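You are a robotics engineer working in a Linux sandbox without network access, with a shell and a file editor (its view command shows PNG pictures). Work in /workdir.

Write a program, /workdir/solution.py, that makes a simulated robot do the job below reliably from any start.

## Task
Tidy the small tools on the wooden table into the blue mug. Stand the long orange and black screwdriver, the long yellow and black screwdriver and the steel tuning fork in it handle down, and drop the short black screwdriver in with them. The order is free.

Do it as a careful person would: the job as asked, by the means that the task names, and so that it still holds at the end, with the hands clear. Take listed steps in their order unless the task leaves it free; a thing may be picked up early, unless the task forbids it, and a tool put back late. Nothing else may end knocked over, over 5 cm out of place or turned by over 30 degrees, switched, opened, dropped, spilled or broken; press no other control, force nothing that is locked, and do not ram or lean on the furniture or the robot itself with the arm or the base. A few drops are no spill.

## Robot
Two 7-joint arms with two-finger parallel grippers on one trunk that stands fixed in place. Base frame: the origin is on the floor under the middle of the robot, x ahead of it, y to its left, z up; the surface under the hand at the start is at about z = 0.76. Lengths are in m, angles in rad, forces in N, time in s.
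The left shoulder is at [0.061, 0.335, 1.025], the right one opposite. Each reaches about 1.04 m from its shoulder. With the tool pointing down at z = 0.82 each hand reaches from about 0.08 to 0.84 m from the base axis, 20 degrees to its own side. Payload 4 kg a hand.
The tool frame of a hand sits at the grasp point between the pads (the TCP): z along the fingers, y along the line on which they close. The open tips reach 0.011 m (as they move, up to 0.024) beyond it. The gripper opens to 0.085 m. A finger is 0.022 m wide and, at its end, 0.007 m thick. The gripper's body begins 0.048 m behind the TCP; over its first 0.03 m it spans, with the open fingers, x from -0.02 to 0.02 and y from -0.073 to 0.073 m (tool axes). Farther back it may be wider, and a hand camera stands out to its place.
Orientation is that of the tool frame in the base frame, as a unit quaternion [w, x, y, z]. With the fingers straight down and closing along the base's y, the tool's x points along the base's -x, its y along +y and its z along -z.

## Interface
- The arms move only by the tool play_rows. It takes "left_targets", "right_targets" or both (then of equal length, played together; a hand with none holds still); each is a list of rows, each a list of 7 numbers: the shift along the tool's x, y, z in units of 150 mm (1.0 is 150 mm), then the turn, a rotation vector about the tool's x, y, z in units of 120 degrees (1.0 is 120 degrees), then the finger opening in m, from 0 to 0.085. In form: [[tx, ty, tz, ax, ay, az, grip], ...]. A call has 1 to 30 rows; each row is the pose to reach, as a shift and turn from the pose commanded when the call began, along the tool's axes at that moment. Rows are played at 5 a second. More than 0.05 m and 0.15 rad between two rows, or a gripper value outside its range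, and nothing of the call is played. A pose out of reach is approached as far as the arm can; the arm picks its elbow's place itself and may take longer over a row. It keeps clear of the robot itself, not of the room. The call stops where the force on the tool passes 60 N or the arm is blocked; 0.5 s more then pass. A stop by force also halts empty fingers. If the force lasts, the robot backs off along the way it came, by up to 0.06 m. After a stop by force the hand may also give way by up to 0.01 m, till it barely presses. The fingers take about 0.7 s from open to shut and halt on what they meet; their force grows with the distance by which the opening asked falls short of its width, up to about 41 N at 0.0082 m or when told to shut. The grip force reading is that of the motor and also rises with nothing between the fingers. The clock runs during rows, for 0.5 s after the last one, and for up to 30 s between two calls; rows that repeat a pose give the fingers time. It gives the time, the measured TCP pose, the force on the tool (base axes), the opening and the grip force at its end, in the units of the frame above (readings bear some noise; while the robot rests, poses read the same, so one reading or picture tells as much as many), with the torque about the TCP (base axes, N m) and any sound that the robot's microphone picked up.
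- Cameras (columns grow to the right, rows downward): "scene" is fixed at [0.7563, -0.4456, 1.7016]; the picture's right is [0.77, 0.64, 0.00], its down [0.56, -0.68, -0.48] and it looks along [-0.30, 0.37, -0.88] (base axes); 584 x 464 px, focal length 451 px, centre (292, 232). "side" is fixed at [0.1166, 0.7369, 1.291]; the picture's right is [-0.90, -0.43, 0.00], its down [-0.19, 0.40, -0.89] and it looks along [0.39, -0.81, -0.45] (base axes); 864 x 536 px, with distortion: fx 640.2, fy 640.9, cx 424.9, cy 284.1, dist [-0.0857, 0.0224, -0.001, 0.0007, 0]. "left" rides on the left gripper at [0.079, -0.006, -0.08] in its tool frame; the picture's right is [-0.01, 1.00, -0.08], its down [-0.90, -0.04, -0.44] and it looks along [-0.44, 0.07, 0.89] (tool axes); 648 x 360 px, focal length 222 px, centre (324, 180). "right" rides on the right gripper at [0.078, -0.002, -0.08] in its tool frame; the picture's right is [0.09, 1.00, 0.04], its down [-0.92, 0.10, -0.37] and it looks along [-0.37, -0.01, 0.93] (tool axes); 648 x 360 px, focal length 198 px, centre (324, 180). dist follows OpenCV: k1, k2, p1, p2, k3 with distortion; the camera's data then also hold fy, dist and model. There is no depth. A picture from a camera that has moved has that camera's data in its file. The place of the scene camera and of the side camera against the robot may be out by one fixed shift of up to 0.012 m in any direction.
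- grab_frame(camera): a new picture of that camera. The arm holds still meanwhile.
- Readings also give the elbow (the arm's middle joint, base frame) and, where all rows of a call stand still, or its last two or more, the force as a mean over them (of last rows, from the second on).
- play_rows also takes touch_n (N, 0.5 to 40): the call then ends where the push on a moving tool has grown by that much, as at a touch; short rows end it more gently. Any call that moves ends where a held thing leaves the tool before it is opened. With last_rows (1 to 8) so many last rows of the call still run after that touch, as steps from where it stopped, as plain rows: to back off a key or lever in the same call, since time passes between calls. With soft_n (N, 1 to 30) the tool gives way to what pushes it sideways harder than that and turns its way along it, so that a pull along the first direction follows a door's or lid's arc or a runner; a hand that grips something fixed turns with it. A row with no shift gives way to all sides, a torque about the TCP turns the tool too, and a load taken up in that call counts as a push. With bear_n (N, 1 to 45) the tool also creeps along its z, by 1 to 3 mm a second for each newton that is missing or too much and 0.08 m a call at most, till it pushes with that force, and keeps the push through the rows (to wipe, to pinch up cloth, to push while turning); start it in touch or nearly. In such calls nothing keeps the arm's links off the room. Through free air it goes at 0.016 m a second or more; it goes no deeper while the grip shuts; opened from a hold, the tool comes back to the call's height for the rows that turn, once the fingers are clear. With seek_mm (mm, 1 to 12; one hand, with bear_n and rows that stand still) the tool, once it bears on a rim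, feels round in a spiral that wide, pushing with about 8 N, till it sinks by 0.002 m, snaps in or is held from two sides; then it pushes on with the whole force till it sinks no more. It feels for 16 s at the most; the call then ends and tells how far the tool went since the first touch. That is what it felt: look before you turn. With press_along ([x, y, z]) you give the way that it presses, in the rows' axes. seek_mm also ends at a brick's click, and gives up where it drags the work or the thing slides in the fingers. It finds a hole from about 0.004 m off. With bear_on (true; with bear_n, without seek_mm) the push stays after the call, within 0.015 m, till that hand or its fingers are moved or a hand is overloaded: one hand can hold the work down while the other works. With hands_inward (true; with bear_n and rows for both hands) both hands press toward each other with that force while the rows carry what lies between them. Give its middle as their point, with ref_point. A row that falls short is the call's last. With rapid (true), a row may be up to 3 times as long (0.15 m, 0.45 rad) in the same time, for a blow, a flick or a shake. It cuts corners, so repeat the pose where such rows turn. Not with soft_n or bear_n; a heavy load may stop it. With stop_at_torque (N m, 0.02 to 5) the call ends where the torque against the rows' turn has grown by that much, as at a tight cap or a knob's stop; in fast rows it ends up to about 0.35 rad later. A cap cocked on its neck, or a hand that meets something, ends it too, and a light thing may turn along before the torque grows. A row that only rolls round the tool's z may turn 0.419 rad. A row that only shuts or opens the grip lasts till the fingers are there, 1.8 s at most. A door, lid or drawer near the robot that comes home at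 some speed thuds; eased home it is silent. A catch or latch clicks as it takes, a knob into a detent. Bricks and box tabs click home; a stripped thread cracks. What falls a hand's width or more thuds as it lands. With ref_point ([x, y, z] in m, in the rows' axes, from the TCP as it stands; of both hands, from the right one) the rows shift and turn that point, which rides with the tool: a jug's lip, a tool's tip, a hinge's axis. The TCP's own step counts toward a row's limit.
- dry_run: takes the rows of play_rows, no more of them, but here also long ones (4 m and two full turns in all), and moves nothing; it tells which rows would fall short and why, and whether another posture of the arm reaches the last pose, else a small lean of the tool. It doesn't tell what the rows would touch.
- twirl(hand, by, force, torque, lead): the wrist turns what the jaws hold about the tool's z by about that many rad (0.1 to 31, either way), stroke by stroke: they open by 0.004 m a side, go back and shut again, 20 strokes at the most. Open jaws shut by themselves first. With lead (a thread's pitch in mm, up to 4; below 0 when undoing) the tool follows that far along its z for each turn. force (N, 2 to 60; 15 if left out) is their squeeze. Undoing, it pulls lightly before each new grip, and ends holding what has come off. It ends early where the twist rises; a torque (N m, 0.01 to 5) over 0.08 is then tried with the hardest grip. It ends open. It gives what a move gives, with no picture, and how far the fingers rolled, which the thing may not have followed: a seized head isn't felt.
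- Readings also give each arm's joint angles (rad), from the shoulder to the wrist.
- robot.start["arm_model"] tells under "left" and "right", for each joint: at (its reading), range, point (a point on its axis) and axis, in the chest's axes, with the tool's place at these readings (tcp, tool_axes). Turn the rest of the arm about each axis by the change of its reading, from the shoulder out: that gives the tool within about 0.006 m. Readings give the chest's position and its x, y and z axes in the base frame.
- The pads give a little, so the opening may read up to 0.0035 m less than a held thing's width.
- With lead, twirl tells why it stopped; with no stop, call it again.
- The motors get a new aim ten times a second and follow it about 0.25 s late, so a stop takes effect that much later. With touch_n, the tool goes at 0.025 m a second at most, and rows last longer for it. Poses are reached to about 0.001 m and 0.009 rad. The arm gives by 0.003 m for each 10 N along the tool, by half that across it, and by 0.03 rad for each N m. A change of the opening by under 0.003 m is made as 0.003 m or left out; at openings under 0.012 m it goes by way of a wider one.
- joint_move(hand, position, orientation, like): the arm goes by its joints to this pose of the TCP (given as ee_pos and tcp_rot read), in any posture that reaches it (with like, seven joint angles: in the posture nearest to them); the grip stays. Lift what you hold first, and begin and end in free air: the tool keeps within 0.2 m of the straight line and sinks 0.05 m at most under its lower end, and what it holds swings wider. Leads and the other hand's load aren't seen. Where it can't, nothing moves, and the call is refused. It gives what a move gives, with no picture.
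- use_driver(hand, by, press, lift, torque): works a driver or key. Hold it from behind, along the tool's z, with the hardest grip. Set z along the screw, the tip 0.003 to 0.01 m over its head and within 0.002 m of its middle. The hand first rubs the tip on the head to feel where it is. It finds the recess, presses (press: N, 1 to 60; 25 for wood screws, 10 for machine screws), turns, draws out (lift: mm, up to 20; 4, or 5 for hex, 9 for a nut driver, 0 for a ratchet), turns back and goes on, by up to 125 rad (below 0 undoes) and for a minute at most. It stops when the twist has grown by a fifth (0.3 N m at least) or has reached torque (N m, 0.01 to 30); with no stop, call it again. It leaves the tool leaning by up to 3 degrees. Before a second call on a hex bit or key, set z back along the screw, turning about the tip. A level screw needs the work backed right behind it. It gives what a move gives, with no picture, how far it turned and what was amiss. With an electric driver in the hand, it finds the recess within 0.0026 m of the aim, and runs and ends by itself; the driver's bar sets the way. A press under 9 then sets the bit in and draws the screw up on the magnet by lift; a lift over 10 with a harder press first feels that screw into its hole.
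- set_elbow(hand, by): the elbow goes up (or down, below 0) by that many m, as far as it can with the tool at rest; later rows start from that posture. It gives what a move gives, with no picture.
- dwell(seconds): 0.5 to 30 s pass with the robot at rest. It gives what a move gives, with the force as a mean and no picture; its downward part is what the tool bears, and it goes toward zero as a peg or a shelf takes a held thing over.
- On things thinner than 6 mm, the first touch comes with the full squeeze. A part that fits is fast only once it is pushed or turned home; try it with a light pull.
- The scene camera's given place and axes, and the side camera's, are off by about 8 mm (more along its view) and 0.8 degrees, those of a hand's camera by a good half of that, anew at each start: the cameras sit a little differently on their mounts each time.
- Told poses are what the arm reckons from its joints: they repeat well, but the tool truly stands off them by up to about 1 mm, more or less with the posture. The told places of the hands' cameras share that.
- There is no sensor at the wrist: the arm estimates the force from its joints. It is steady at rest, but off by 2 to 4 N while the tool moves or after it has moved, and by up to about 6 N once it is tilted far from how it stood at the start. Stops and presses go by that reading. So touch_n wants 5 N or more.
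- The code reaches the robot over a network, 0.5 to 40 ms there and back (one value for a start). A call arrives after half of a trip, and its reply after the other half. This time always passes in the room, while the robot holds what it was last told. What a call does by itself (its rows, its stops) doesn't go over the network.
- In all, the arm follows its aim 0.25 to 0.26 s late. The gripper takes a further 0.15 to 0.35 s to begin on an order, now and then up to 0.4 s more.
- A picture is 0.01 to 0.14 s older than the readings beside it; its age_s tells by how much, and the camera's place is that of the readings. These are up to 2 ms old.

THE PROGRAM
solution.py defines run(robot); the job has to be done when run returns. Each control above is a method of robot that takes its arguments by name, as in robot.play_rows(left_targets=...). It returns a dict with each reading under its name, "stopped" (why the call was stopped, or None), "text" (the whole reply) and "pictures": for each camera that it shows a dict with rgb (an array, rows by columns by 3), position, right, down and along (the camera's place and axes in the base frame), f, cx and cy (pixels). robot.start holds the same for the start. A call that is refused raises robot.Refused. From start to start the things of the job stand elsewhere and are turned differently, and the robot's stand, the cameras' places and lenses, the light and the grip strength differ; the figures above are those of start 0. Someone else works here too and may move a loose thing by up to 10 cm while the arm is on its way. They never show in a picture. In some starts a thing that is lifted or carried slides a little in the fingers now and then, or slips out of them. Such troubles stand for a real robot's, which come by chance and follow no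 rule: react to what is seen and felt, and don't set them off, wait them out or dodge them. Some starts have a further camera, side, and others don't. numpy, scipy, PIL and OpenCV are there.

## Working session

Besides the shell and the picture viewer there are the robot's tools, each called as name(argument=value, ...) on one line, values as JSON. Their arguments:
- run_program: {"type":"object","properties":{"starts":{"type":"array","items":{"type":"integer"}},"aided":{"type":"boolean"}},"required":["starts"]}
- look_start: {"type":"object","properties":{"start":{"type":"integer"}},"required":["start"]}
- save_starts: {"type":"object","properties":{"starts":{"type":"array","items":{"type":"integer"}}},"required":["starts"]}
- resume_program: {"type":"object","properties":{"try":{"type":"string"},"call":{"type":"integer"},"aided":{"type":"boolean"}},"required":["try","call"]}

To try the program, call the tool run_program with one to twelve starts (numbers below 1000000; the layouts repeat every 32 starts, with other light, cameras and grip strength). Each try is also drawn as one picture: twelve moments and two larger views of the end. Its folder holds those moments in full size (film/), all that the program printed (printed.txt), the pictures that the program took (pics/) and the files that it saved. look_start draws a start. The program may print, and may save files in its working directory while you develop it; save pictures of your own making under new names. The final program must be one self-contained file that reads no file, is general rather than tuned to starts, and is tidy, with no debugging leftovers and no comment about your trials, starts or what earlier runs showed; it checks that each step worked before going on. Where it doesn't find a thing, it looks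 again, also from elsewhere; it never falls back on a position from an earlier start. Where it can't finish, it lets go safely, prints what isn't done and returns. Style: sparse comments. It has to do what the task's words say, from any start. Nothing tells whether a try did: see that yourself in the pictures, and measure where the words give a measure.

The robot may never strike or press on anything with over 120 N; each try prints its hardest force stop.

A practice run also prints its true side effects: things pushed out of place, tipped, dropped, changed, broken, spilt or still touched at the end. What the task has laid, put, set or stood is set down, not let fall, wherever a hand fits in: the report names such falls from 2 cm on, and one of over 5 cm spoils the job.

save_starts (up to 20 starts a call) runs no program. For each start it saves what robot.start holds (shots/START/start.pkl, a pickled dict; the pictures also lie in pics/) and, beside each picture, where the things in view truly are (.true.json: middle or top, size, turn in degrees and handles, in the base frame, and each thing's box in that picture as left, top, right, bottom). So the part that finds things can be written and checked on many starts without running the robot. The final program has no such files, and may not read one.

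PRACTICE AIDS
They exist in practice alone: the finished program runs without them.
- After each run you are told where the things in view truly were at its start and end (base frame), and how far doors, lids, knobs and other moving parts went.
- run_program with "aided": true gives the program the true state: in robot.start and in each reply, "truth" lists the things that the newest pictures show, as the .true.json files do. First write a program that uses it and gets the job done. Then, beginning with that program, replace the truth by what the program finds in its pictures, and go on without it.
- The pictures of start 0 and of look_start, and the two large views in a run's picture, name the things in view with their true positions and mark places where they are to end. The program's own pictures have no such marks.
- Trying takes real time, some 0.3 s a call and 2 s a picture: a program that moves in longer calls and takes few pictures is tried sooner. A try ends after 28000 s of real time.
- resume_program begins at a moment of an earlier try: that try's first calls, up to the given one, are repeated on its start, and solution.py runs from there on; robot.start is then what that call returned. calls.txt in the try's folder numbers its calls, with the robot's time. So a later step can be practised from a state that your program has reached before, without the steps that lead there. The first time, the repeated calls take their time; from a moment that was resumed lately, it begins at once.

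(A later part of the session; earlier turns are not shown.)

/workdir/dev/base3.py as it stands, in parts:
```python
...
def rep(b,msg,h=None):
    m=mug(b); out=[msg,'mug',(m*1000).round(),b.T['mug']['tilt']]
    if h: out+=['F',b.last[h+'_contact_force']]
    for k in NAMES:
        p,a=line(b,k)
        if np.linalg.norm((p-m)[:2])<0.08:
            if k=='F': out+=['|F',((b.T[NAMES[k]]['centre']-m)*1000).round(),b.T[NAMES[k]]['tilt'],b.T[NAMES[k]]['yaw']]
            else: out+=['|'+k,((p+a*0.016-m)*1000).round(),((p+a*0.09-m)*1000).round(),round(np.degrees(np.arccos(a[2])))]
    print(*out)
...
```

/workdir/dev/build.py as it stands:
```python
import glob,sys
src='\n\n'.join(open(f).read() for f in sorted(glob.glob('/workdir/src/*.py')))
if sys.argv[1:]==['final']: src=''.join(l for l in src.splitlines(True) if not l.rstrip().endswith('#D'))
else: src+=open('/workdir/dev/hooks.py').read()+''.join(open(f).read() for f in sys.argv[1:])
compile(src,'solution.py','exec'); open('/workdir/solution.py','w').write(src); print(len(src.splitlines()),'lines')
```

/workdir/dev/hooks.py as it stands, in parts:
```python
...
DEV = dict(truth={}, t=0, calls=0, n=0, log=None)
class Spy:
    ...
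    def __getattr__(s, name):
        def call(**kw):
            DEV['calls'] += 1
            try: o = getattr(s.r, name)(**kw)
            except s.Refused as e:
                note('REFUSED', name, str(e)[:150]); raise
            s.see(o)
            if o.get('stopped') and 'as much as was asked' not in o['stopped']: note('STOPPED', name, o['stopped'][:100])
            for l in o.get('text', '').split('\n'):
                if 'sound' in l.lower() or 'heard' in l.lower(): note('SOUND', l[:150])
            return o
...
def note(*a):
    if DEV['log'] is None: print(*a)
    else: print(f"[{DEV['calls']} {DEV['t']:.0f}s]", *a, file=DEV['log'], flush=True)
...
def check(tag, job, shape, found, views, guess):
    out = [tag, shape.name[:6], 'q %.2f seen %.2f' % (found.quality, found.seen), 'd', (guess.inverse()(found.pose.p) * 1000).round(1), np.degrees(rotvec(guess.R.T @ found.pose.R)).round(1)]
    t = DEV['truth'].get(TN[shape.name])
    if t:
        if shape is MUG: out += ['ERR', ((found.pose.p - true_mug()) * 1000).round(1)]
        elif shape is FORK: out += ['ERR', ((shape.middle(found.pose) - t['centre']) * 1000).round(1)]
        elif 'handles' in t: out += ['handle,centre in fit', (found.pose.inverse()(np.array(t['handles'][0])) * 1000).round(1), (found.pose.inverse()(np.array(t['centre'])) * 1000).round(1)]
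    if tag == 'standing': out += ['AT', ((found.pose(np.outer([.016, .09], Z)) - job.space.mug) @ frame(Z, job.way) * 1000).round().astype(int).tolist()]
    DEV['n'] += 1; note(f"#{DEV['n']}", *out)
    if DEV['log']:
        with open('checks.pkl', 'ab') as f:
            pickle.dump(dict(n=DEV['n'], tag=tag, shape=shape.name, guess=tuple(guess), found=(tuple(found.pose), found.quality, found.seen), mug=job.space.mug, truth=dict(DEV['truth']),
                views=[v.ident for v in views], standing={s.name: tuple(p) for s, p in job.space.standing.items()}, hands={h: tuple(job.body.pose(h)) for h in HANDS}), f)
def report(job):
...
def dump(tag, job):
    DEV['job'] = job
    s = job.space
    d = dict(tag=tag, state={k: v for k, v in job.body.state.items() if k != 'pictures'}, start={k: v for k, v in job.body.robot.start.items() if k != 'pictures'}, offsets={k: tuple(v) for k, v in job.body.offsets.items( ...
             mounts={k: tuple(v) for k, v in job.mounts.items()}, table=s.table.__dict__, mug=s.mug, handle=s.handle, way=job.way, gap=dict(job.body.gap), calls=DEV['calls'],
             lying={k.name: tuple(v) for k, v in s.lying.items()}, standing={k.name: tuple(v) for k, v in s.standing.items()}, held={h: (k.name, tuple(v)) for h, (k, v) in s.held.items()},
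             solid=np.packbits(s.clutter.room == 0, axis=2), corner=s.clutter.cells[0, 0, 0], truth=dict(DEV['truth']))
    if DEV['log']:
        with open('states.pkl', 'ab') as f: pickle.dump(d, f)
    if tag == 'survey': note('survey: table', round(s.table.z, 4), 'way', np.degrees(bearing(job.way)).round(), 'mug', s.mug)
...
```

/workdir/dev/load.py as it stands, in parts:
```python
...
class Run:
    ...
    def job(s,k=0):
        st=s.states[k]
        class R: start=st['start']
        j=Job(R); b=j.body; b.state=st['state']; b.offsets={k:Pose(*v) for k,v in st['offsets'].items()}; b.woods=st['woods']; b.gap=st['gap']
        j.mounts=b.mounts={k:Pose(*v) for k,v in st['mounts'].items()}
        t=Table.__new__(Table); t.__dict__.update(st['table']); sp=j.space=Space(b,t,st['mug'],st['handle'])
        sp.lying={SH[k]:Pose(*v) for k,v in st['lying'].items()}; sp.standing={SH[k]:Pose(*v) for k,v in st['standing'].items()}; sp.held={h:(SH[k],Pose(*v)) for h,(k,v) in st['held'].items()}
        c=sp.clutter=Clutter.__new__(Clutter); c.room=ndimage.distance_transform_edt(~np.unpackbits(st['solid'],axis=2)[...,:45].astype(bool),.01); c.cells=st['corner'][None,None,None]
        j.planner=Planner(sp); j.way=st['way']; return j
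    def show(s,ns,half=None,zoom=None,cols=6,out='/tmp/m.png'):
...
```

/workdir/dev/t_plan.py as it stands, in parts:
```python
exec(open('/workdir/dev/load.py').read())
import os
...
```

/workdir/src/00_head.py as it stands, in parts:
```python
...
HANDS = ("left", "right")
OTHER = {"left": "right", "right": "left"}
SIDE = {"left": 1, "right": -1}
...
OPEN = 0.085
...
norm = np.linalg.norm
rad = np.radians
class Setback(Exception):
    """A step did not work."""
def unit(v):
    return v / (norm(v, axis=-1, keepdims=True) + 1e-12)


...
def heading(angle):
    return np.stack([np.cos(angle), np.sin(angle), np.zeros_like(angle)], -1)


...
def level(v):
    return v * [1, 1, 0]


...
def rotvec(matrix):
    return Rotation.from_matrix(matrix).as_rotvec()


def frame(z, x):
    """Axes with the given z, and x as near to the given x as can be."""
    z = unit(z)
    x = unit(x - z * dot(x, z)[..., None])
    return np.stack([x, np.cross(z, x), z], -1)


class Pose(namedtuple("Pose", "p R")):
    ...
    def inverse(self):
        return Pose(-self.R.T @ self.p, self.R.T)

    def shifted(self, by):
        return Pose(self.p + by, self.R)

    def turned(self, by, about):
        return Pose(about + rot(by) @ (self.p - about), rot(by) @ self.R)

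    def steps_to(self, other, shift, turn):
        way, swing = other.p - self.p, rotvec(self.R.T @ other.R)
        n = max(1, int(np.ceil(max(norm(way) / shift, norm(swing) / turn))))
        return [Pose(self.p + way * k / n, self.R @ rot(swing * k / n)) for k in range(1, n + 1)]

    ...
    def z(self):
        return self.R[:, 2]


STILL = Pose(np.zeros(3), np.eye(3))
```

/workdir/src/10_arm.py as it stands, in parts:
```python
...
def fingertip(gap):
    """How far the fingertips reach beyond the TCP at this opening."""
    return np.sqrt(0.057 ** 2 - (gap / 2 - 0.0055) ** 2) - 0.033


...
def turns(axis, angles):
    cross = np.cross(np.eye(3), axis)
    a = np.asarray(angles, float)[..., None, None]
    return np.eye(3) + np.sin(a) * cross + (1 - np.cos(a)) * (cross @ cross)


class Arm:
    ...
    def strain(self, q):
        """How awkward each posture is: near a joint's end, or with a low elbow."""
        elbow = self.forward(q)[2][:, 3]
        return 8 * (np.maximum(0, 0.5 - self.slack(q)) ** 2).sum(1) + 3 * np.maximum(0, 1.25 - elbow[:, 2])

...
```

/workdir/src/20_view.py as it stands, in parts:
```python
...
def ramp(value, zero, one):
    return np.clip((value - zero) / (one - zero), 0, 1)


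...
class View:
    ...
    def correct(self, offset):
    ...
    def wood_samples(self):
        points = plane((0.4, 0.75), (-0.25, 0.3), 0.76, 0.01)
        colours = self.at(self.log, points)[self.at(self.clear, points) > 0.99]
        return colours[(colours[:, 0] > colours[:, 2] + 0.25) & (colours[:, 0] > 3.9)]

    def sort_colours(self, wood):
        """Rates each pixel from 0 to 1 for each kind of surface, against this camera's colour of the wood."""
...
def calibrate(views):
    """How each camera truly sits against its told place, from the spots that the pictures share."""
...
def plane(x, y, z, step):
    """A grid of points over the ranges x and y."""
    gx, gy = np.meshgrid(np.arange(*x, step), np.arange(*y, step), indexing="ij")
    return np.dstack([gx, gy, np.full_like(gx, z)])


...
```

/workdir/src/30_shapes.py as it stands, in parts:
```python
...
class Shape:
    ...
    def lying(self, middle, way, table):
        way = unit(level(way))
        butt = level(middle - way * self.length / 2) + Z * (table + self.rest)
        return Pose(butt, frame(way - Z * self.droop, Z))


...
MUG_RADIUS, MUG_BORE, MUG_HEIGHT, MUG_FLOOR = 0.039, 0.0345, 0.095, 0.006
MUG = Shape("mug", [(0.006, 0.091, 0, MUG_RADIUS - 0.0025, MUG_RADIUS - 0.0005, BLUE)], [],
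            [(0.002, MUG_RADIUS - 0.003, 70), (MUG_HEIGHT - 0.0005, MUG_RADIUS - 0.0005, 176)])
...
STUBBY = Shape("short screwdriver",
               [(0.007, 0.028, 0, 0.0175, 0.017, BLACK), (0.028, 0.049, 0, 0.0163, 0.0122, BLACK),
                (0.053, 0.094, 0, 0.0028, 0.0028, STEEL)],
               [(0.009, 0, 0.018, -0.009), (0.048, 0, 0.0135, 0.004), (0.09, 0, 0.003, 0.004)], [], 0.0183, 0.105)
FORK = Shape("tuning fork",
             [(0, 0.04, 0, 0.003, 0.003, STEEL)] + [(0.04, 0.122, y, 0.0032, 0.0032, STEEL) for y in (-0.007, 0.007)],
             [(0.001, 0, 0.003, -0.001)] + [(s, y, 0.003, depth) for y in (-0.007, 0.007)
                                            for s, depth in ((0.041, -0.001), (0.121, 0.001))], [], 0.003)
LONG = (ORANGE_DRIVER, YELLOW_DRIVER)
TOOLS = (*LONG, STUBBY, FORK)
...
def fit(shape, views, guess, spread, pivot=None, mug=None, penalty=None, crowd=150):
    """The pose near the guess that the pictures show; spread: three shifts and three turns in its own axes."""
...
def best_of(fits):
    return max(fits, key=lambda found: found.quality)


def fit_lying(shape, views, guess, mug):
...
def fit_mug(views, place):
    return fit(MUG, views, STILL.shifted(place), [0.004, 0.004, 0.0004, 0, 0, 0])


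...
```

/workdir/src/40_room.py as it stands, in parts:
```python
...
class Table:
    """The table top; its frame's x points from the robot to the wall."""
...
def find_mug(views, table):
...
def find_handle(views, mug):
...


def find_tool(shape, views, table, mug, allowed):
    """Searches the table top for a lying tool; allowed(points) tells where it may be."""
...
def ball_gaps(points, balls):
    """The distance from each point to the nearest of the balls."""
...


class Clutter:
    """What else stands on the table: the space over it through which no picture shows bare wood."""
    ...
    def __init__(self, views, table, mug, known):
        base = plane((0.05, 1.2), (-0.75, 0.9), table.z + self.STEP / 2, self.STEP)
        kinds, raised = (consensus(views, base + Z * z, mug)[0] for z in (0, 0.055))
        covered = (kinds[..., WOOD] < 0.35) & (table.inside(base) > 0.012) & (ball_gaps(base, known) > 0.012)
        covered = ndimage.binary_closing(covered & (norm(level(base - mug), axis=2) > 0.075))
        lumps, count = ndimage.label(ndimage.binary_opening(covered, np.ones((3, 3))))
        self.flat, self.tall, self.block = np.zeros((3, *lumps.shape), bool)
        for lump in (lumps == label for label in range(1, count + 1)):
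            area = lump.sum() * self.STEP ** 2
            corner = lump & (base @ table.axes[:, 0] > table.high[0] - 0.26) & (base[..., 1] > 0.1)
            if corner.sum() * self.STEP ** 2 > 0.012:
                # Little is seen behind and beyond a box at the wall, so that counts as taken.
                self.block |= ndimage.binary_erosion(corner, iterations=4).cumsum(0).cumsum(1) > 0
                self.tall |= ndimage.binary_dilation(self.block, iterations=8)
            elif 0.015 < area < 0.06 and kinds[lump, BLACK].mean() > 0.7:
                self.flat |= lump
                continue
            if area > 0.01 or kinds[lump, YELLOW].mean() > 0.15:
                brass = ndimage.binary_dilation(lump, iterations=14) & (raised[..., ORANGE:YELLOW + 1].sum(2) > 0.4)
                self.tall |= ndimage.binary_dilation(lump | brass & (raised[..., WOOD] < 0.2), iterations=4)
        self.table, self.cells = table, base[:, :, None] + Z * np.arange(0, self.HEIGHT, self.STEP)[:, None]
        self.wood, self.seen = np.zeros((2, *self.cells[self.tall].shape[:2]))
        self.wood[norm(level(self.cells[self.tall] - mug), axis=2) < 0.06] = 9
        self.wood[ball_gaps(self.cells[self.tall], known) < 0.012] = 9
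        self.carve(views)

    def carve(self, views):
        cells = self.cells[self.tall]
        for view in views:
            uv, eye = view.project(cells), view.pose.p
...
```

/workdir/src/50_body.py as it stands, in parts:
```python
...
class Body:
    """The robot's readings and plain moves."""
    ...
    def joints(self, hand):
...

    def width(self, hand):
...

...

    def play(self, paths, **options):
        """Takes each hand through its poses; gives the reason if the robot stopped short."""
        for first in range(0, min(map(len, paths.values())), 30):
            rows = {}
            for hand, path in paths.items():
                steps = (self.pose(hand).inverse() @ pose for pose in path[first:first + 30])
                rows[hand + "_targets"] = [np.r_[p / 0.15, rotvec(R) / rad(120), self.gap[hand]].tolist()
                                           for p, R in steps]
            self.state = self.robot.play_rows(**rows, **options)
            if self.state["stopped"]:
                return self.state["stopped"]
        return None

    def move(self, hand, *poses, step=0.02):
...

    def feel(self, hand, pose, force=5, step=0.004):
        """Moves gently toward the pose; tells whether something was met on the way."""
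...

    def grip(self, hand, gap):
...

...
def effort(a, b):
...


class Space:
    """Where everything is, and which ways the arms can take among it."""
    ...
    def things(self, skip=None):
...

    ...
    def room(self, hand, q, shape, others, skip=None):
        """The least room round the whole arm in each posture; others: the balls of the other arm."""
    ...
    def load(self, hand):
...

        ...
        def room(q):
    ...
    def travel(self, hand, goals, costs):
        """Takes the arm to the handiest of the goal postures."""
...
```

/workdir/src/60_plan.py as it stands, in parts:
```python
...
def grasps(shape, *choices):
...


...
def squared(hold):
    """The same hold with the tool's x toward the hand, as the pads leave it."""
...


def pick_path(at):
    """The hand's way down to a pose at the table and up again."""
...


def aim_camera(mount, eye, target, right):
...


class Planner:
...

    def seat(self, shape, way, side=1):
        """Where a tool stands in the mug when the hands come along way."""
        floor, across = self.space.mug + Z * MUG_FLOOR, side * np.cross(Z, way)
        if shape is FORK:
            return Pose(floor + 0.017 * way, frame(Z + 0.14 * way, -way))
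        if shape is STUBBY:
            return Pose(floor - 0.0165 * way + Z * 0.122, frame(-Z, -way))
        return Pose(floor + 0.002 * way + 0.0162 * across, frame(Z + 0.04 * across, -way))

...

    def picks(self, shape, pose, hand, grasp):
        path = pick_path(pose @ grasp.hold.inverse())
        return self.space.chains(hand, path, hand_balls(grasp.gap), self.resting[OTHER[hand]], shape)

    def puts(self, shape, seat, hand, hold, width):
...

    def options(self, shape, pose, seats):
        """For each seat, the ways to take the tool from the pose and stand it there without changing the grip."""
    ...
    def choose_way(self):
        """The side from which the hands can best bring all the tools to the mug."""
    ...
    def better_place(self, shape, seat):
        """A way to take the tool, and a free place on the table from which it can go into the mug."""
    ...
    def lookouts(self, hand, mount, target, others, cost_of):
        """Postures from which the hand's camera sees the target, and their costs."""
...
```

```bash
cd /workdir && for s in 0 ; do echo == $s; grep -v '^ ' runs/019_start$s/log.txt | head -12| cut -c1-200; done; for s in 2 13; do echo == $s; grep -v '^ ' runs/019_start$s/log.txt | sed 's/handle,centre in fit.*AT/AT/; s/handle,centre.*//' | grep -v 'mug mug' | cut -c1-200; done
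```

```text
== 0
[16 14s]   candidates orange screwdriver [(0.74, 2.6, 0.38, True)]
[16 14s]   candidates yellow screwdriver [(0.8, 1.6, 0.16, True)]
[16 14s]   candidates short screwdriver [(0.82, 2.3, 0.5, True), (0.45, 2.3, 0.28, True), (0.29, 0.4, 0.26, True), (0.28, 0.4, 0.24, True), (0.25, 0.4, 0.23, True), (0.28, 0.4, 0.2, True)]
[16 14s]   candidates tuning fork [(0.73, 2.3, 0.26, True), (0.4, 1.5, 0.22, True), (0.41, 1.6, 0.19, True), (0.48, 1.0, 0.19, True), (0.73, 2.3, 0.18, True), (0.44, 1.0, 0.17, True)]
[16 14s] ways [14.5325 65.8772 10.4438 71.4519 63.5382  9.362   7.5075  7.3873  8.305   8.5545  7.7817  7.3865  7.318 ]
[16 14s] survey: table 0.7593 way 90.0 mug [0.5632 0.0942 0.7593]
[16 14s] pick tuning fork right 2.49 [-1.  0.  0.]
[23 57s] #1 hover tuning q 0.86 seen 0.81 d [-0.1  0.5 -0.2] [0.1 0.  0. ] ERR [-0.2  0.2 -1. ]
[26 59s] #2 near tuning q 0.82 seen 1.07 d [ 0.1 -2.3 12.8] [ 0.3 -0.  -0. ] ERR [-6.4 29.7 -0.9]
[28 63s] touch [-0.      0.0001  0.0039] [0.5, -1.0, -1.9]
[29 63s] at [-0.0003 -0.      0.0063] [0.2, -1.4, -1.3]
[30 65s] width 0.0 [0.2, -1.5, -1.3] [-0.11   -0.0007  0.0274] [1.     0.0032 0.0017]
== 2
[16 15s]   candidates orange screwdriver [(0.75, 3.2, 0.32, True)]
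[16 15s]   candidates yellow screwdriver [(0.79, 2.0, 0.21, True)]
[16 15s]   candidates short screwdriver [(0.81, 2.8, 0.45, True), (0.22, 0.7, 0.29, True), (0.35, 0.5, 0.27, True), (0.39, 0.7, 0.24, True), (0.32, 0.6, 0.23, True), (0.37, 0.5, 0.23, True)]
[16 15s]   candidates tuning fork [(0.79, 2.5, 0.81, True), (0.55, 2.4, 0.37, True), (0.79, 2.5, 0.33, True)]
[16 15s] ways [216.8038  14.2665   7.922    6.6528   6.0229   5.4427   5.2982   5.3979   6.0582   6.4326   6.5568   6.8368 216.8038]
[16 15s] survey: table 0.7555 way 0.0 mug [ 0.8387 -0.0243  0.7555]
[16 15s] pick tuning fork left 2.24 [-1.  0.  0.]
[23 62s] #1 hover tuning q 0.78 seen 1.09 d [-0.1 -0.7 -0.1] [-0.4 -0.  -0. ] ERR [-0.  -1.   0.3]
[26 64s] #2 near tuning q 0.72 seen 1.30 d [ 0.   0.5 -0.8] [0.5 0.  0. ] ERR [ 0.8 -1.3  0.4]
[28 68s] touch [-0.0001  0.0003 -0.0019] [3.1, -0.2, 1.3]
[29 68s] at [-0.0005  0.0003  0.0006] [2.9, -1.4, -0.5]
[30 70s] width 0.02 [2.9, -1.4, -0.7] [-0.1105 -0.0005  0.0219] [ 1.      0.0023 -0.    ]
[40 91s] #3 held tuning q 0.63 seen 1.51 d [ 0.2 -0.1 -1.1] [-0.  -0.2 -0. ] ERR [-0.9 -0.3 -2.6]
[42 99s] down False [ 0.0003 -0.0002 -0.0008] [2.9, -0.4, 4.5] 0.02
[42 99s]   TRUE mug [0. 0. 0.] 0 | tuni [25 -1 68] 82
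[44 102s]   TRUE mug [0. 0. 0.] 0 | tuni [26 -1 68] 81
[49 106s] #6 standing tuning q 0.65 seen 1.02 d [-8.5  0.2  2.5] [-0.1  3.8 -5.6] ERR [ 3.5 -0.5  0.6] AT [[26, -1, 23], [31, -1, 97]]
[49 106s]   TRUE mug [0. 0. 0.] 0 | tuni [26 -1 68] 81
[49 106s] pick orange screwdriver left 0.95 [-0.9848  0.     -0.1736]
[57 126s] #7 hover orange q 0.86 seen 1.18 d [ 0.7 -0.3  0.7] [-0.2 -0.1 -0. ] 
[60 128s] #8 near orange q 0.79 seen 1.11 d [-0.2 -0.1  0.1] [0.1 0.1 0. ] 
[62 131s] at [ 0.0005  0.0001 -0.    ] [2.4, -0.4, 1.8]
[63 133s] width 0.0061 [1.6, -0.1, 1.5] [-0.1245 -0.0004  0.0391] [ 0.9846  0.0026 -0.1749]
[73 154s] #9 held orange q 0.83 seen 1.32 d [ 0.9 -0.6 -1.3] [-0.1 -0.6  0. ] 
[73 154s] #11 standing tuning q 0.70 seen 0.48 d [ 2.7 -5.   0.3] [-3.1 -1.6  3.9] ERR [2.8 1.3 0.8] AT [[25, 4, 24], [32, 0, 97]]
[75 162s] down False [-0.0005 -0.0003 -0.0023] [3.9, 1.1, 3.3] 0.0061
[75 162s]   TRUE mug [0. 0. 0.] 0 | cros [ 1 17 53] [ -3  19 109] 93 | tuni [26 -1 68] 81
[77 165s]   TRUE mug [0. 0. 0.] 0 | cros [ 1 15 52] [ -3  16 109] 93 | tuni [26 -1 68] 81
[82 169s] #13 standing tuning q 0.57 seen 0.94 d [-8.1  4.4  1.5] [4.2 5.8 6. ] ERR [4.6 1.  1.6] AT [[31, 0, 24], [31, 1, 98]]
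[82 169s] #14 standing orange q 0.73 seen 1.03 d [ 0.3 -0.1 -2.1] [-2.1  0.1  0. ] AT [[1, 16, 20], [1, 16, 94]]
[82 169s]   TRUE mug [0. 0. 0.] 0 | cros [ 1 15 52] [ -3  15 109] 93 | tuni [26 -1 68] 81
[82 169s] pick yellow screwdriver right 0.94 [-0.9848  0.     -0.1736]
[90 188s] #15 hover yellow q 0.92 seen 1.05 d [ 0.1 -0.7 -0.1] [-0.3 -0.  -0. ] 
[93 190s] #16 near yellow q 0.86 seen 1.10 d [0.2 0.  0.1] [ 0.2 -0.   0. ] 
[95 193s] at [-0.0007 -0.001  -0.0001] [1.4, 3.1, -1.1]
[96 195s] width 0.0061 [1.2, 2.8, -1.1] [-0.1245  0.0014  0.0391] [ 0.9848 -0.0051 -0.1737]
[106 217s] #17 held yellow q 0.81 seen 1.23 d [ 0.7  0.2 -0.8] [ 0.  -0.4 -0. ] 
[106 217s] #19 standing tuning q 0.76 seen 0.53 d [12.6 17.8  0.8] [10.9 -8.5 20.4] ERR [-1.  -4.4  0.8] AT [[22, -16, 25], [28, 1, 96]]
[106 217s] #20 standing orange q 0.75 seen 0.68 d [-1.5  4.4  0.3] [1.  0.3 0. ] AT [[3, 11, 20], [2, 12, 94]]
[108 224s] down False [ 0.0001  0.0006 -0.0001] [-0.1, 4.8, -2.8] 0.0061
[108 224s]   TRUE mug [0. 0. 0.] 0 | cros [ 1 18 53] [ -2  21 109] 93 | flat [  1 -17  54] [ -3 -19 114] 93 | tuni [26 -1 68] 81
[110 227s]   TRUE mug [0. 0. 0.] 0 | cros [ 1 18 53] [ -2  21 109] 93 | flat [  1 -17  54] [ -4 -19 114] 94 | tuni [26 -1 68] 81
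[115 231s] #22 standing tuning q 0.52 seen 0.93 d [ -3.9 -13.5   8.4] [-8.6  2.2  6.6] ERR [-0.2  2.1  7.1] AT [[21, -3, 30], [30, 3, 103]]
[115 231s] #23 standing orange q 0.75 seen 1.01 d [ 1.  -4.1  0.1] [ 1.8 -0.7 -0. ] AT [[2, 16, 20], [3, 19, 94]]
[115 231s] #24 standing yellow q 0.63 seen 1.11 d [ 0.3 -0.1  0.9] [ 0.2  0.4 -0. ] AT [[2, -17, 23], [1, -19, 97]]
[115 231s]   TRUE mug [0. 0. 0.] 0 | cros [ 1 18 53] [ -2  21 109] 93 | flat [  1 -17  54] [ -4 -19 114] 94 | tuni [26 -1 68] 81
[115 231s] takes [('right', 0.0), ('right', 0.0), ('left', 0.1), ('left', 0.1), ('left', 0.2), ('left', 0.2), ('right', 0.2), ('right', 0.2)]
[115 231s] Traceback (most recent call last):
<run_path>.Setback: no hand can get at the short screwdriver

[115 231s] end
== 13
[16 14s]   candidates orange screwdriver [(0.8, 3.1, 0.26, True), (0.34, 2.7, 0.12, True)]
[16 14s]   candidates yellow screwdriver [(0.82, 1.3, 0.1, True)]
[16 14s]   candidates short screwdriver [(0.9, 2.2, 0.52, True), (0.9, 2.2, 0.27, True), (0.42, 2.1, 0.26, True), (0.44, 2.2, 0.23, True), (0.89, 2.2, 0.22, True), (0.36, 0.6, 0.18, True)]
[16 14s]   candidates tuning fork [(0.78, 3.4, 0.71, True), (0.53, 3.4, 0.37, True), (0.78, 3.4, 0.31, True)]
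[16 14s] ways [67.0606 66.6132 66.6367 65.2886  9.2729  8.7414  8.6397  9.0123  9.2076  9.5064  9.1603  8.8142  8.9715]
[16 14s] survey: table 0.763 way 0.0 mug [0.6294 0.0447 0.763 ]
[16 14s] pick tuning fork right 2.18 [-1.  0.  0.]
[23 58s] #1 hover tuning q 0.92 seen 1.17 d [ 0.  -2.7 -0.2] [-0.1  0.  -0. ] ERR [ 2.5 -1.5 -0. ]
[26 60s] #2 near tuning q 0.85 seen 1.17 d [0.2 0.5 0.4] [ 0.2  0.1 -0. ] ERR [ 2.  -1.6  0.2]
[28 64s] touch [-0.0007 -0.0005 -0.0015] [-1.2, -0.1, -1.1]
[29 65s] at [-0.0007 -0.0006  0.0006] [-1.0, 0.4, -2.4]
[30 66s] width 0.0199 [-1.0, 0.3, -2.0] [-0.1107 -0.0007  0.0221] [ 1.      0.0031 -0.0019]
[39 90s] #3 held tuning q 0.56 seen 1.43 d [-8.7  0.6 -1.3] [ 0.2  5.  -0. ] ERR [-0.7 -0.4 -1.8]
[41 98s] down True [-0.0009  0.0001  0.0002] [0.1, 0.3, -0.7] 0.0199
[41 98s]   TRUE mug [0. 0. 0.] 0 | tuni [26  3 68] 81
[43 101s]   TRUE mug [0. 0. 0.] 0 | tuni [26  3 68] 81
[48 105s] #6 standing tuning q 0.72 seen 1.16 d [3.4 0.  3.2] [-0.2 -2.4  3.4] ERR [-0.7 -0.6  1.6] AT [[16, 2, 25], [29, 2, 98]]
[48 105s]   TRUE mug [0. 0. 0.] 0 | tuni [26  3 68] 81
[48 105s] pick orange screwdriver right 0.78 [-0.9848  0.     -0.1736]
[55 122s] #7 hover orange q 0.85 seen 1.17 d [-0.2 -0.1  0.5] [-0.1  0.1  0. ] 
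[58 124s] #8 near orange q 0.84 seen 1.05 d [-0.2  0.3  0.6] [-0.   0.1  0. ] 
[60 128s] at [0.0004 0.0009 0.    ] [-0.1, -0.2, -0.1]
[61 129s] width 0.006 [-0.3, 0.3, -0.9] [-0.1236 -0.0005  0.039 ] [ 0.9846 -0.0017 -0.1746]
[62 132s] STOPPED play_rows stopped in row 9 (right hand): the held thing left the tool; the commanded pose is now the measured 
[62 132s] Traceback (most recent call last):
<run_path>.Setback: stopped in row 9 (right hand): the held thing left the tool; the commanded pose is now the measured one

[62 132s] end
```

View /workdir/runs/019_start2/film.png

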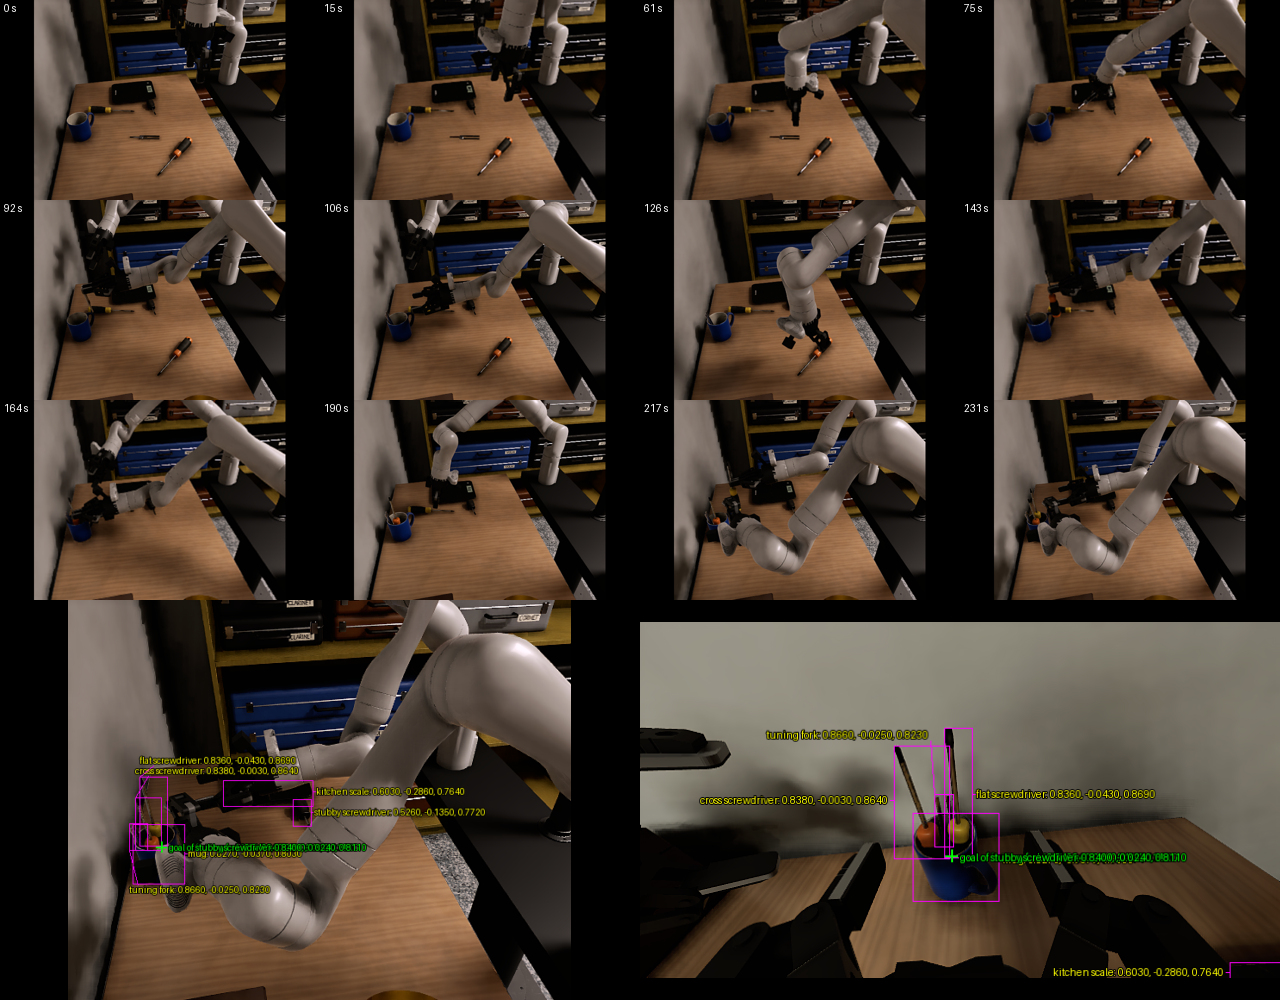

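```bash
cd /workdir && cat > src/65_scout.py <<'EOF'
# ---------------------------------------------------------------- looking

SURVEY = [((0.33, 0.22, 1.08), (0.37, 0.16), 25), ((0.42, 0.19, 1.11), (0.48, 0.32), 95),
          ((0.61, 0.2, 1.08), (0.63, 0.17), 170), ((0.53, 0.38, 1.06), (0.5, 0.08), 245),
          ((0.56, 0.2, 1.17), (0.4, 0.15), 185)]
SECOND_SURVEY = [((0.68, 0.3, 1.12), (0.7, 0.25), 170), ((0.5, 0.22, 1.12), (0.62, 0.1), 90),
                 ((0.4, 0.25, 1.14), (0.65, 0.1), 10)]
CAMERAS = (*HANDS, "scene")
SURE, LIKELY = 0.6, 0.45


def through_wall(shape, mug):
    def penalty(p, R):
        centres = p[:, None] + shape.balls[:, :3] @ R.transpose(0, 2, 1) - mug
        through = (norm(centres[..., :2], axis=2) + shape.balls[:, 3] - MUG_BORE) * (centres[..., 2] < MUG_HEIGHT)
        return 20 * np.maximum(0, np.maximum(through, MUG_FLOOR - centres[..., 2]).max(1) - 0.001)
    return penalty


def apart(shape, a, b):
    return norm(shape.placed(a) - shape.placed(b), axis=1).max()


class Scout:
    """Finds the things, and keeps the space up to date."""

    def __init__(self, body):
        self.body, self.last_seen = body, {}
        views = [body.view(camera, body.state["pictures"][camera]) for camera in CAMERAS]
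        self.mounts = {hand: body.pose(hand).inverse() @ view.told for hand, view in zip(HANDS, views)}
        for stations in SURVEY, SECOND_SURVEY:
            views += self.survey(stations)
            body.tune_cameras(views)
            table = Table(views)
            mug = find_mug(views, table)
            if mug and mug.quality > SURE:
                break
        else:
            raise Setback("the mug was not found")
        place = level(mug.pose.p) + Z * table.z
        space = self.space = Space(body, table, place, find_handle(views, place))
        for shape in TOOLS:
            found = self.find_lying(shape, views)
            if found and found.quality > SURE:
                space.lying[shape] = found.pose
        space.clutter = Clutter(views, table, place, space.things())
        self.planner = Planner(space)

    def survey(self, stations):
        body, views = self.body, []
        for eye, target, yaw in stations:
            paths = {}
            for hand, side in SIDE.items():
                pose = aim_camera(self.mounts[hand], np.multiply(eye, [1, side, 1]),
                                  np.array([target[0], side * target[1], 0.76]), heading(rad(90 + side * yaw)))
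                paths[hand] = body.pose(hand).steps_to(pose, 0.04, 0.13)
            rows = max(map(len, paths.values()))
            if body.play({hand: (path + path[-1:] * rows)[:rows + 1] for hand, path in paths.items()}):
                break
            views += self.look(*(HANDS if views else CAMERAS))
        return views

    def look(self, *cameras):
        return [self.body.view(camera) for camera in cameras or CAMERAS]

    def rest(self, hand):
        body, postures = self.body, self.planner.rest[hand]
        if effort(body.joints(hand), postures).min() > 0.1:
            self.space.travel(hand, postures, body.arms[hand].strain(postures))
        if body.width(hand) < 0.07:
            body.grip(hand, OPEN)

    def watch(self, hand, target, cost_of, others=None):
        """Brings a free hand's camera to bear on the target; tells whether it could."""
        if hand in self.space.held:
            return False
        others = self.body.balls(OTHER[hand]) if others is None else others
        try:
            self.space.travel(hand, *self.planner.lookouts(hand, self.mounts[hand], target, others, cost_of))
        except Setback:
            note('NO LOOKOUT', hand, target); dump('lookout', self)  #D
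            return False
        if self.body.width(hand) < 0.07:
            self.body.grip(hand, OPEN)
        return True

    def search(self, shape, near, find):
        """Looks from where the hands are, then round the place near, then all over the table."""
        table = self.space.table
        spots = plane((0.45, 0.8), (-0.36, 0.4), table.z, 0.24).reshape(-1, 3)
        targets = [level(near) + Z * table.z] * 3 + sorted(spots, key=lambda spot: norm(spot - near))
        views = self.look()
        for turn in range(len(targets) + 3):
            found = find(views[-6:])
            likely = found is not None and found.quality > SURE - 0.03
            if found: check('search', self, shape, found, views[-6:], found.pose)  #D
            if likely and found.seen > 0.5:
                return found.pose, views[-6:]
            if not targets:
                break
            target = shape.middle(found.pose) if likely else targets.pop(0)
            for hand in HANDS[::1 if target[1] > 0 else -1]:
                if OTHER[hand] not in self.space.held:
                    self.rest(OTHER[hand])
                if self.watch(hand, target, lambda way, rise, distance:
                              20 * abs(distance - 0.3) - 3 * rise - 0.7 * way @ heading(np.pi + 2.2 * turn)):
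                    views += self.look(hand, "scene")
                    break
        raise Setback(f"the {shape.name} was not found")

    def find_lying(self, shape, views):
        space = self.space
        taken = np.vstack([space.things(shape), MUG.placed(STILL.shifted(space.mug))])
        return find_tool(shape, views, space.table, space.mug, lambda points: ball_gaps(points, taken) > 0.002)

    def fit_standing(self, shape, views, guess, width):
        spread = width * np.array([0.002, 0.002, 0.006 if shape is STUBBY else 0.002, 0.03, 0.03, 0.15 * (shape is FORK)])
        return fit(shape, views, guess, spread, 0.02 if shape is STUBBY else 0.1, self.space.mug,
                   through_wall(shape, self.space.mug), 250)

    def find_standing(self, shape, views):
        middle, sign = self.space.mug + Z * MUG_HEIGHT / 2, -1 if shape is STUBBY else 1
        guesses = [Pose(middle + Z * 0.01 * (shape is STUBBY) - 0.045 * axis, frame(axis, way))
                   for way in heading(rad(np.arange(0, 360, 45))) for axis in [sign * unit(Z + 0.35 * way)]]
        return best_of(self.fit_standing(shape, views, guess, 3.5) for guess in guesses)

    def seek(self, shape):
        """Finds a tool again, on the table or in the mug."""
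        space = self.space
        near = self.last_seen.get(shape, space.mug - 0.15 * X)

        def find(views):
            inside = self.find_standing(shape, views) if norm(level(near - space.mug)) < 0.12 else None
            return max(filter(None, [self.find_lying(shape, views), inside]), key=lambda f: f.quality, default=None)

        pose, views = self.search(shape, near, find)
        (space.standing if abs(pose.z[2]) > 0.5 else space.lying)[shape] = pose
        space.clutter.carve(views, space.things())

    def read_lying(self, shape, views, earlier=()):
        """Checks that the tool still lies where it did, and gives its pose."""
        space, guess = self.space, self.space.lying[shape]
        found = fit_lying(shape, views, guess, space.mug)
        check('lying', self, shape, found, views, guess)  #D
        if found.quality < LIKELY + 0.05 or apart(shape, found.pose, guess) > (0.008 if earlier else 0.02):
            self.last_seen[shape] = shape.middle(space.lying.pop(shape))
            raise Setback(f"the {shape.name} is not where it was")
        if earlier:
            found = fit_lying(shape, [*earlier, *views], guess, space.mug)
        space.lying[shape] = found.pose
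        return found.pose

    def read_hold(self, hand, views):
        """Measures how the tool sits in the fingers."""
        (shape, hold), at = self.space.held[hand], self.body.pose(hand)
        pinch = at(0.017 * Z)

        def fitted(guess, width):
            spread = width * np.array([0.002, 0.0005, 0.005, 0.005, 0.07, 0])
            return fit(shape, views, guess, spread, guess.inverse()(pinch)[2], self.space.mug, None, 250)

        found = fitted(at @ hold, 1)
        if found.quality < LIKELY + 0.15 * (shape is not FORK):
            found = best_of(fitted((at @ hold).turned(at.R[:, 1] * rad(angle), pinch), 2) for angle in range(-75, 76, 15))
        check('held', self, shape, found, views, at @ hold)  #D
        if found.quality > LIKELY - 0.05:
            self.space.held[hand] = shape, at.inverse() @ found.pose

    def read_mug(self, views):
        """Measures the mug and what stands in it."""
        space = self.space
        found = fit_mug(views, space.mug)
        check('mug', self, MUG, found, views, STILL.shifted(space.mug))  #D
        if found.seen > 0.1 and (found.quality < LIKELY or norm(found.pose.p - space.mug) > 0.008):
            pose, views = self.search(MUG, space.mug, lambda views: find_mug(views, space.table))
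            shift = level(pose.p - space.mug)
            space.mug = space.mug + shift
            space.standing = {shape: pose.shifted(shift) for shape, pose in space.standing.items()}
            if norm(shift) > 0.008:
                space.handle = find_handle(views, space.mug)
            raise Setback("the mug is not where it was")
        space.mug = space.mug + level(found.pose.p - space.mug) * ramp(found.seen, 0.1, 0.8)
        for shape, pose in space.standing.items():
            found = self.fit_standing(shape, views, pose, 1)
            if found.quality < SURE:
                wider = self.fit_standing(shape, views, pose, 3.5)
                found = wider if wider.quality > found.quality + 0.08 else found
            check('standing', self, shape, found, views, pose)  #D
            if found.quality > LIKELY and found.seen > 0.1:
                space.standing[shape] = found.pose

    def read_standing(self, shape, views, guess):
        """Checks that a tool just let go of stands in the mug."""
        found = best_of(self.fit_standing(shape, views, guess, width) for width in (1, 2))
        check('standing', self, shape, found, views, guess)  #D
        if found.quality < LIKELY + 0.1 * (shape in LONG):
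            self.last_seen[shape] = self.space.standing.pop(shape).p
            raise Setback(f"the {shape.name} is not where it was put")
        self.space.standing[shape] = found.pose
EOF
cat > src/70_job.py <<'EOF'
# ---------------------------------------------------------------- the job

ORDER = (FORK, *LONG, STUBBY)
TRIES = 8


class Job:
    def __init__(self, body, troubles):
        self.body, self.troubles, self.scout = body, troubles, Scout(body)
        self.space, self.planner = self.scout.space, self.scout.planner
        self.way, self.grasps = self.planner.choose_way(), {}
        dump('survey', self)  #D

    def holds(self, hand):
        return abs(self.body.width(hand) - self.grasps[hand].width) < 0.002 + 0.08 * self.grasps[hand].width

    def check_hold(self, hand):
        if not self.holds(hand):
            shape, hold = self.space.held.pop(hand)
            self.scout.last_seen[shape] = shape.middle(self.body.pose(hand) @ hold)
            raise Setback(f"the {shape.name} slipped out of the fingers")

    def pick(self, shape, option):
        body, space, scout, hand, grasp = self.body, self.space, self.scout, option.hand, option.grasp
        note('PICK', shape.name, hand, round(option.cost, 2), grasp.hold.inverse().z)  #D
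        scout.rest(OTHER[hand])
        space.travel(hand, option.postures, option.costs)
        body.grip(hand, OPEN)
        views = scout.look(hand, "scene")
        above, near, _ = pick_path(scout.read_lying(shape, views) @ grasp.hold.inverse())
        body.gap[hand], self.grasps[hand] = grasp.gap, grasp
        try:
            body.move(hand, above, near)
            pose = scout.read_lying(shape, scout.look(hand), views)
            above, near, at = pick_path(pose @ grasp.hold.inverse())
            body.move(hand, near)
            if body.feel(hand, at.shifted(-0.004 * Z * (shape is FORK))):
                note('touch', body.pose(hand).p - at.p, body.state[hand + '_contact_force'])  #D
                body.move(hand, body.pose(hand).shifted(Z * (0.001 + fingertip(grasp.width) - fingertip(grasp.gap))))
            scout.read_lying(shape, scout.look(hand), views)
            if norm(body.pose(hand).p - at.p) > 0.004:
                raise Setback(f"the fingers did not get round the {shape.name}")
            body.grip(hand, 0)
            note('width', body.width(hand), body.pose(hand).p - at.p)  #D
            if not self.holds(hand):
                body.grip(hand, max(grasp.gap, body.width(hand) + 0.008))
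                scout.last_seen[shape] = shape.middle(space.lying.pop(shape))
                raise Setback(f"the fingers missed the {shape.name}")
            hold = body.pose(hand).inverse() @ space.lying.pop(shape)
            space.held[hand] = shape, Pose(hold.p * [1, 0, 1], frame(hold.z * [1, 0, 1], -Z))
        finally:
            body.move(hand, near, above, step=0.012)

    def lay_down(self, hand, place):
        body, space, grasp = self.body, self.space, self.grasps[hand]
        shape = space.held[hand][0]
        note('LAY', shape.name, shape.middle(place))  #D
        postures, _, costs = self.planner.picks(shape, place, hand, grasp)
        space.travel(hand, postures, costs)
        self.check_hold(hand)
        above, near, at = pick_path(place @ grasp.hold.inverse())
        body.move(hand, near)
        body.feel(hand, at)
        body.grip(hand, grasp.gap)
        del space.held[hand]
        space.lying[shape] = place
        body.move(hand, near, above, step=0.012)

    def mug_path(self, hand):
        shape, hold = self.space.held[hand]
        return self.planner.mug_path(shape, hold, self.planner.seat(shape, self.way))

    def bring(self, hand):
        """Takes the held tool to the mug's side, and the other hand's camera to where it sees both."""
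        body, space = self.body, self.space
        shape, hold = space.held[hand]
        self.scout.rest(OTHER[hand])
        postures, _, costs = self.planner.puts(shape, self.planner.seat(shape, self.way), hand, hold, body.width(hand))
        space.travel(hand, postures, costs)
        self.watch_mug(hand, self.mug_path(hand))

    def watch_mug(self, worker, path):
        at = self.body.pose(worker)
        balls = np.vstack([self.body.balls(worker)[:-4], *(np.c_[at(b[:, :3]), b[:, 3]] for b in self.space.load(worker))])
        self.scout.watch(OTHER[worker], self.space.mug + 0.14 * Z - 0.035 * self.way,
                         lambda way, rise, distance: 3 * (way @ self.way) ** 2 + 3 * (rise - 0.6) ** 2 + 8 * distance,
                         np.vstack([self.body.balls(worker)] + [balls + [*(pose.p - at.p), 0] for pose in path]))

    def measure(self, hand):
        self.check_hold(hand)
        views = self.scout.look()
        self.scout.read_hold(hand, views)
        self.scout.read_mug(views)

    def lower(self, hand, at, enough):
        """Feels the held tool down to its seat, stepping aside where it catches; gives how far short it stays."""
        body, across = self.body, np.cross(Z, self.way)
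        for count, aside in enumerate([0 * Z, -self.way, self.way, across, -across, -2 * self.way]):
            goal = at.shifted(0.002 * aside)
            if count:
                body.move(hand, goal.shifted(Z * (body.pose(hand).p[2] - at.p[2] + 0.003)))
            body.feel(hand, goal.shifted(-0.002 * Z), 8 if count else 5)
            note('down', body.pose(hand).p - at.p, body.state[hand + '_contact_force'], body.width(hand))  #D
            self.check_hold(hand)
            short = body.pose(hand).p[2] - at.p[2]
            if short < enough:
                break
        return short

    def put(self, hand):
        body, space = self.body, self.space
        shape = space.held[hand][0]
        note('PUT', shape.name); dump('put', self)  #D
        self.bring(hand)
        self.measure(hand)
        body.move(hand, self.mug_path(hand)[1])
        self.measure(hand)
        _, over, at = self.mug_path(hand)
        try:
            body.move(hand, over.shifted(-0.012 * Z))
            if self.lower(hand, at, 0.012) > 0.04:
                raise Setback(f"the {shape.name} does not go into the mug")
            report(self)  #D
            for more in 0.006, 0.012:
                body.grip(hand, self.grasps[hand].width + more)
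            guess = (body.pose(hand) @ space.held.pop(hand)[1]).shifted(-0.025 * Z * (shape is STUBBY))
            space.standing[shape] = guess
        finally:
            back = body.pose(hand).shifted(-0.08 * body.pose(hand).z)
            body.move(hand, over if hand in space.held else back, step=0.008)
        body.gap[hand] = OPEN
        body.move(hand, back.shifted(0.03 * Z), step=0.008)
        views = self.scout.look()
        report(self)  #D
        self.scout.read_mug(views)
        self.scout.read_standing(shape, views, guess)

    def advance(self, shape):
        """Takes the next step toward having the tool in the mug."""
        space, planner = self.space, self.planner
        for hand in list(space.held):
            self.check_hold(hand)
            return self.put(hand)
        if shape not in space.lying:
            return self.scout.seek(shape)
        seat = planner.seat(shape, self.way)
        for option in planner.options(shape, space.lying[shape], [seat])[0]:
            return self.pick(shape, option)
        _, take, place = planner.better_place(shape, seat)
        self.pick(shape, take)
        return self.lay_down(take.hand, place)

    def work(self):
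        for shape in ORDER:
            setbacks = 0
            for _ in range(3 * TRIES):
                if shape in self.space.standing or setbacks == TRIES:
                    break
                try:
                    self.advance(shape)
                except self.troubles as why:
                    note('SETBACK', why); dump('setback', self)  #D
                    setbacks += 1
        for hand in HANDS:
            self.scout.rest(hand)


def run(robot):
    Job(Body(robot), (Setback, robot.Refused)).work()
EOF
python3 - <<'EOF'
p='/workdir/src/50_body.py'; s=open(p).read()
s=s.replace('''    def play(self''','''    def tune_cameras(self, views):
        """Learns from the pictures how each camera sits and how it shows the wood."""
        self.offsets = calibrate(views)
        for camera in self.offsets:
            self.woods[camera] = np.median(np.vstack([v.wood_samples() for v in views if v.camera == camera]), 0)
        for view in views:
            view.correct(self.offsets[view.camera])
            view.sort_colours(self.woods[view.camera])

    def play(self''')
open(p,'w').write(s)
p='/workdir/src/40_room.py'; s=open(p).read()
s=s.replace('''        self.wood[ball_gaps(self.cells[self.tall], known) < 0.012] = 9
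        self.carve(views)

    def carve(self, views):
        cells = self.cells[self.tall]
''','''        self.carve(views, known)

    def carve(self, views, known):
        cells = self.cells[self.tall]
        self.wood[ball_gaps(cells, known) < 0.012] = 9
''')
open(p,'w').write(s)
p='/workdir/src/60_plan.py'; s=open(p).read()
old=s[s.index("    def seat(self"):s.index("    def picks(self")]
new='''    def seat(self, shape, way):
        """Where a tool is let go in the mug when the hands come along way: its own side, or the next with room."""
        floor = self.space.mug + Z * MUG_FLOOR
        others = [tool.placed(pose)[-12 * (tool is FORK):] for tool, pose in self.space.standing.items()]
        others = np.vstack([np.empty((0, 4)), *others])

        def placed(turn):
            if shape is FORK:
                out = turns(Z, turn) @ way
                return Pose(floor + 0.017 * out, frame(Z + 0.14 * out, -way))
            if shape is STUBBY:
                return Pose(floor - 0.0165 * turns(Z, turn) @ way + Z * 0.138, frame(-Z, -way))
            out = turns(Z, turn + rad(83)) @ way
            return Pose(floor + 0.0163 * out, frame(Z + 0.04 * out, -way))

        def rating(turn):
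            balls = shape.placed(placed(turn))
            gaps = cdist(balls[:, :2], others[:, :2]) - balls[:, 3:] - others[:, 3]
            return gaps[balls[:, 2:3] < others[:, 2] + 0.01].min(initial=0.0) - 0.0004 * abs(turn)

        reach = 60 if shape is STUBBY else 180
        return placed(max(rad(np.arange(-reach, reach + 1, 4)), key=rating))

    def mug_path(self, shape, hold, seat):
        """The hand's way from beside the mug, over its rim and down to the seat."""
        at = seat @ squared(hold).inverse()
        over = at.shifted(Z * (self.space.mug[2] + MUG_HEIGHT + 0.04 - shape.placed(seat)[:, 2].min()))
        return [over.shifted(0.08 * unit(level(seat.R[:, 0]))), over, at]

'''
s=s.replace(old,new); open(p,'w').write(s)
p='/workdir/dev/hooks.py'; s=open(p).read()
s=s.replace("    DEV['job'] = job\n","    job = DEV['job'] = job if hasattr(job, 'way') else DEV['job']\n").replace("job.mounts","job.scout.mounts")
s=s.replace("frame(Z, job.way) * 1000","frame(Z, DEV['job'].way) * 1000")
s=s.replace("o['stopped'][:100])","o['stopped'][:70], [(o[h + '_width'], o[h + '_finger_force'], o[h + '_ee_pos']) for h in HANDS])")
s=s.replace("elif 'handles' in t: out += ['handle,centre in fit', (found.pose.inverse()(np.array(t['handles'][0])) * 1000).round(1), (found.pose.inverse()(np.array(t['centre'])) * 1000).round(1)]",
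"elif 'handles' in t: out += ['H', (found.pose.inverse()(np.array(t['handles'][0])) * 1000).round().astype(int)]")
s=s.replace("(guess.inverse()(found.pose.p) * 1000).round(1), np.degrees(rotvec(guess.R.T @ found.pose.R)).round(1)]","(guess.inverse()(found.pose.p) * 1000).round().astype(int), np.degrees(rotvec(guess.R.T @ found.pose.R)).round().astype(int)]")
open(p,'w').write(s)
p='/workdir/dev/load.py'; s=open(p).read()
s=s.replace("j=Job(R); b=j.body;","j=Job.__new__(Job); b=j.body=Body(R); sc=j.scout=Scout.__new__(Scout); sc.body=b; sc.last_seen={};").replace("j.mounts=b.mounts=","sc.mounts=").replace("j.planner=Planner(sp);","sc.space=sp; sc.planner=j.planner=Planner(sp);")
open(p,'w').write(s)
EOF
python3 dev/build.py
```

```text
1553 lines
```

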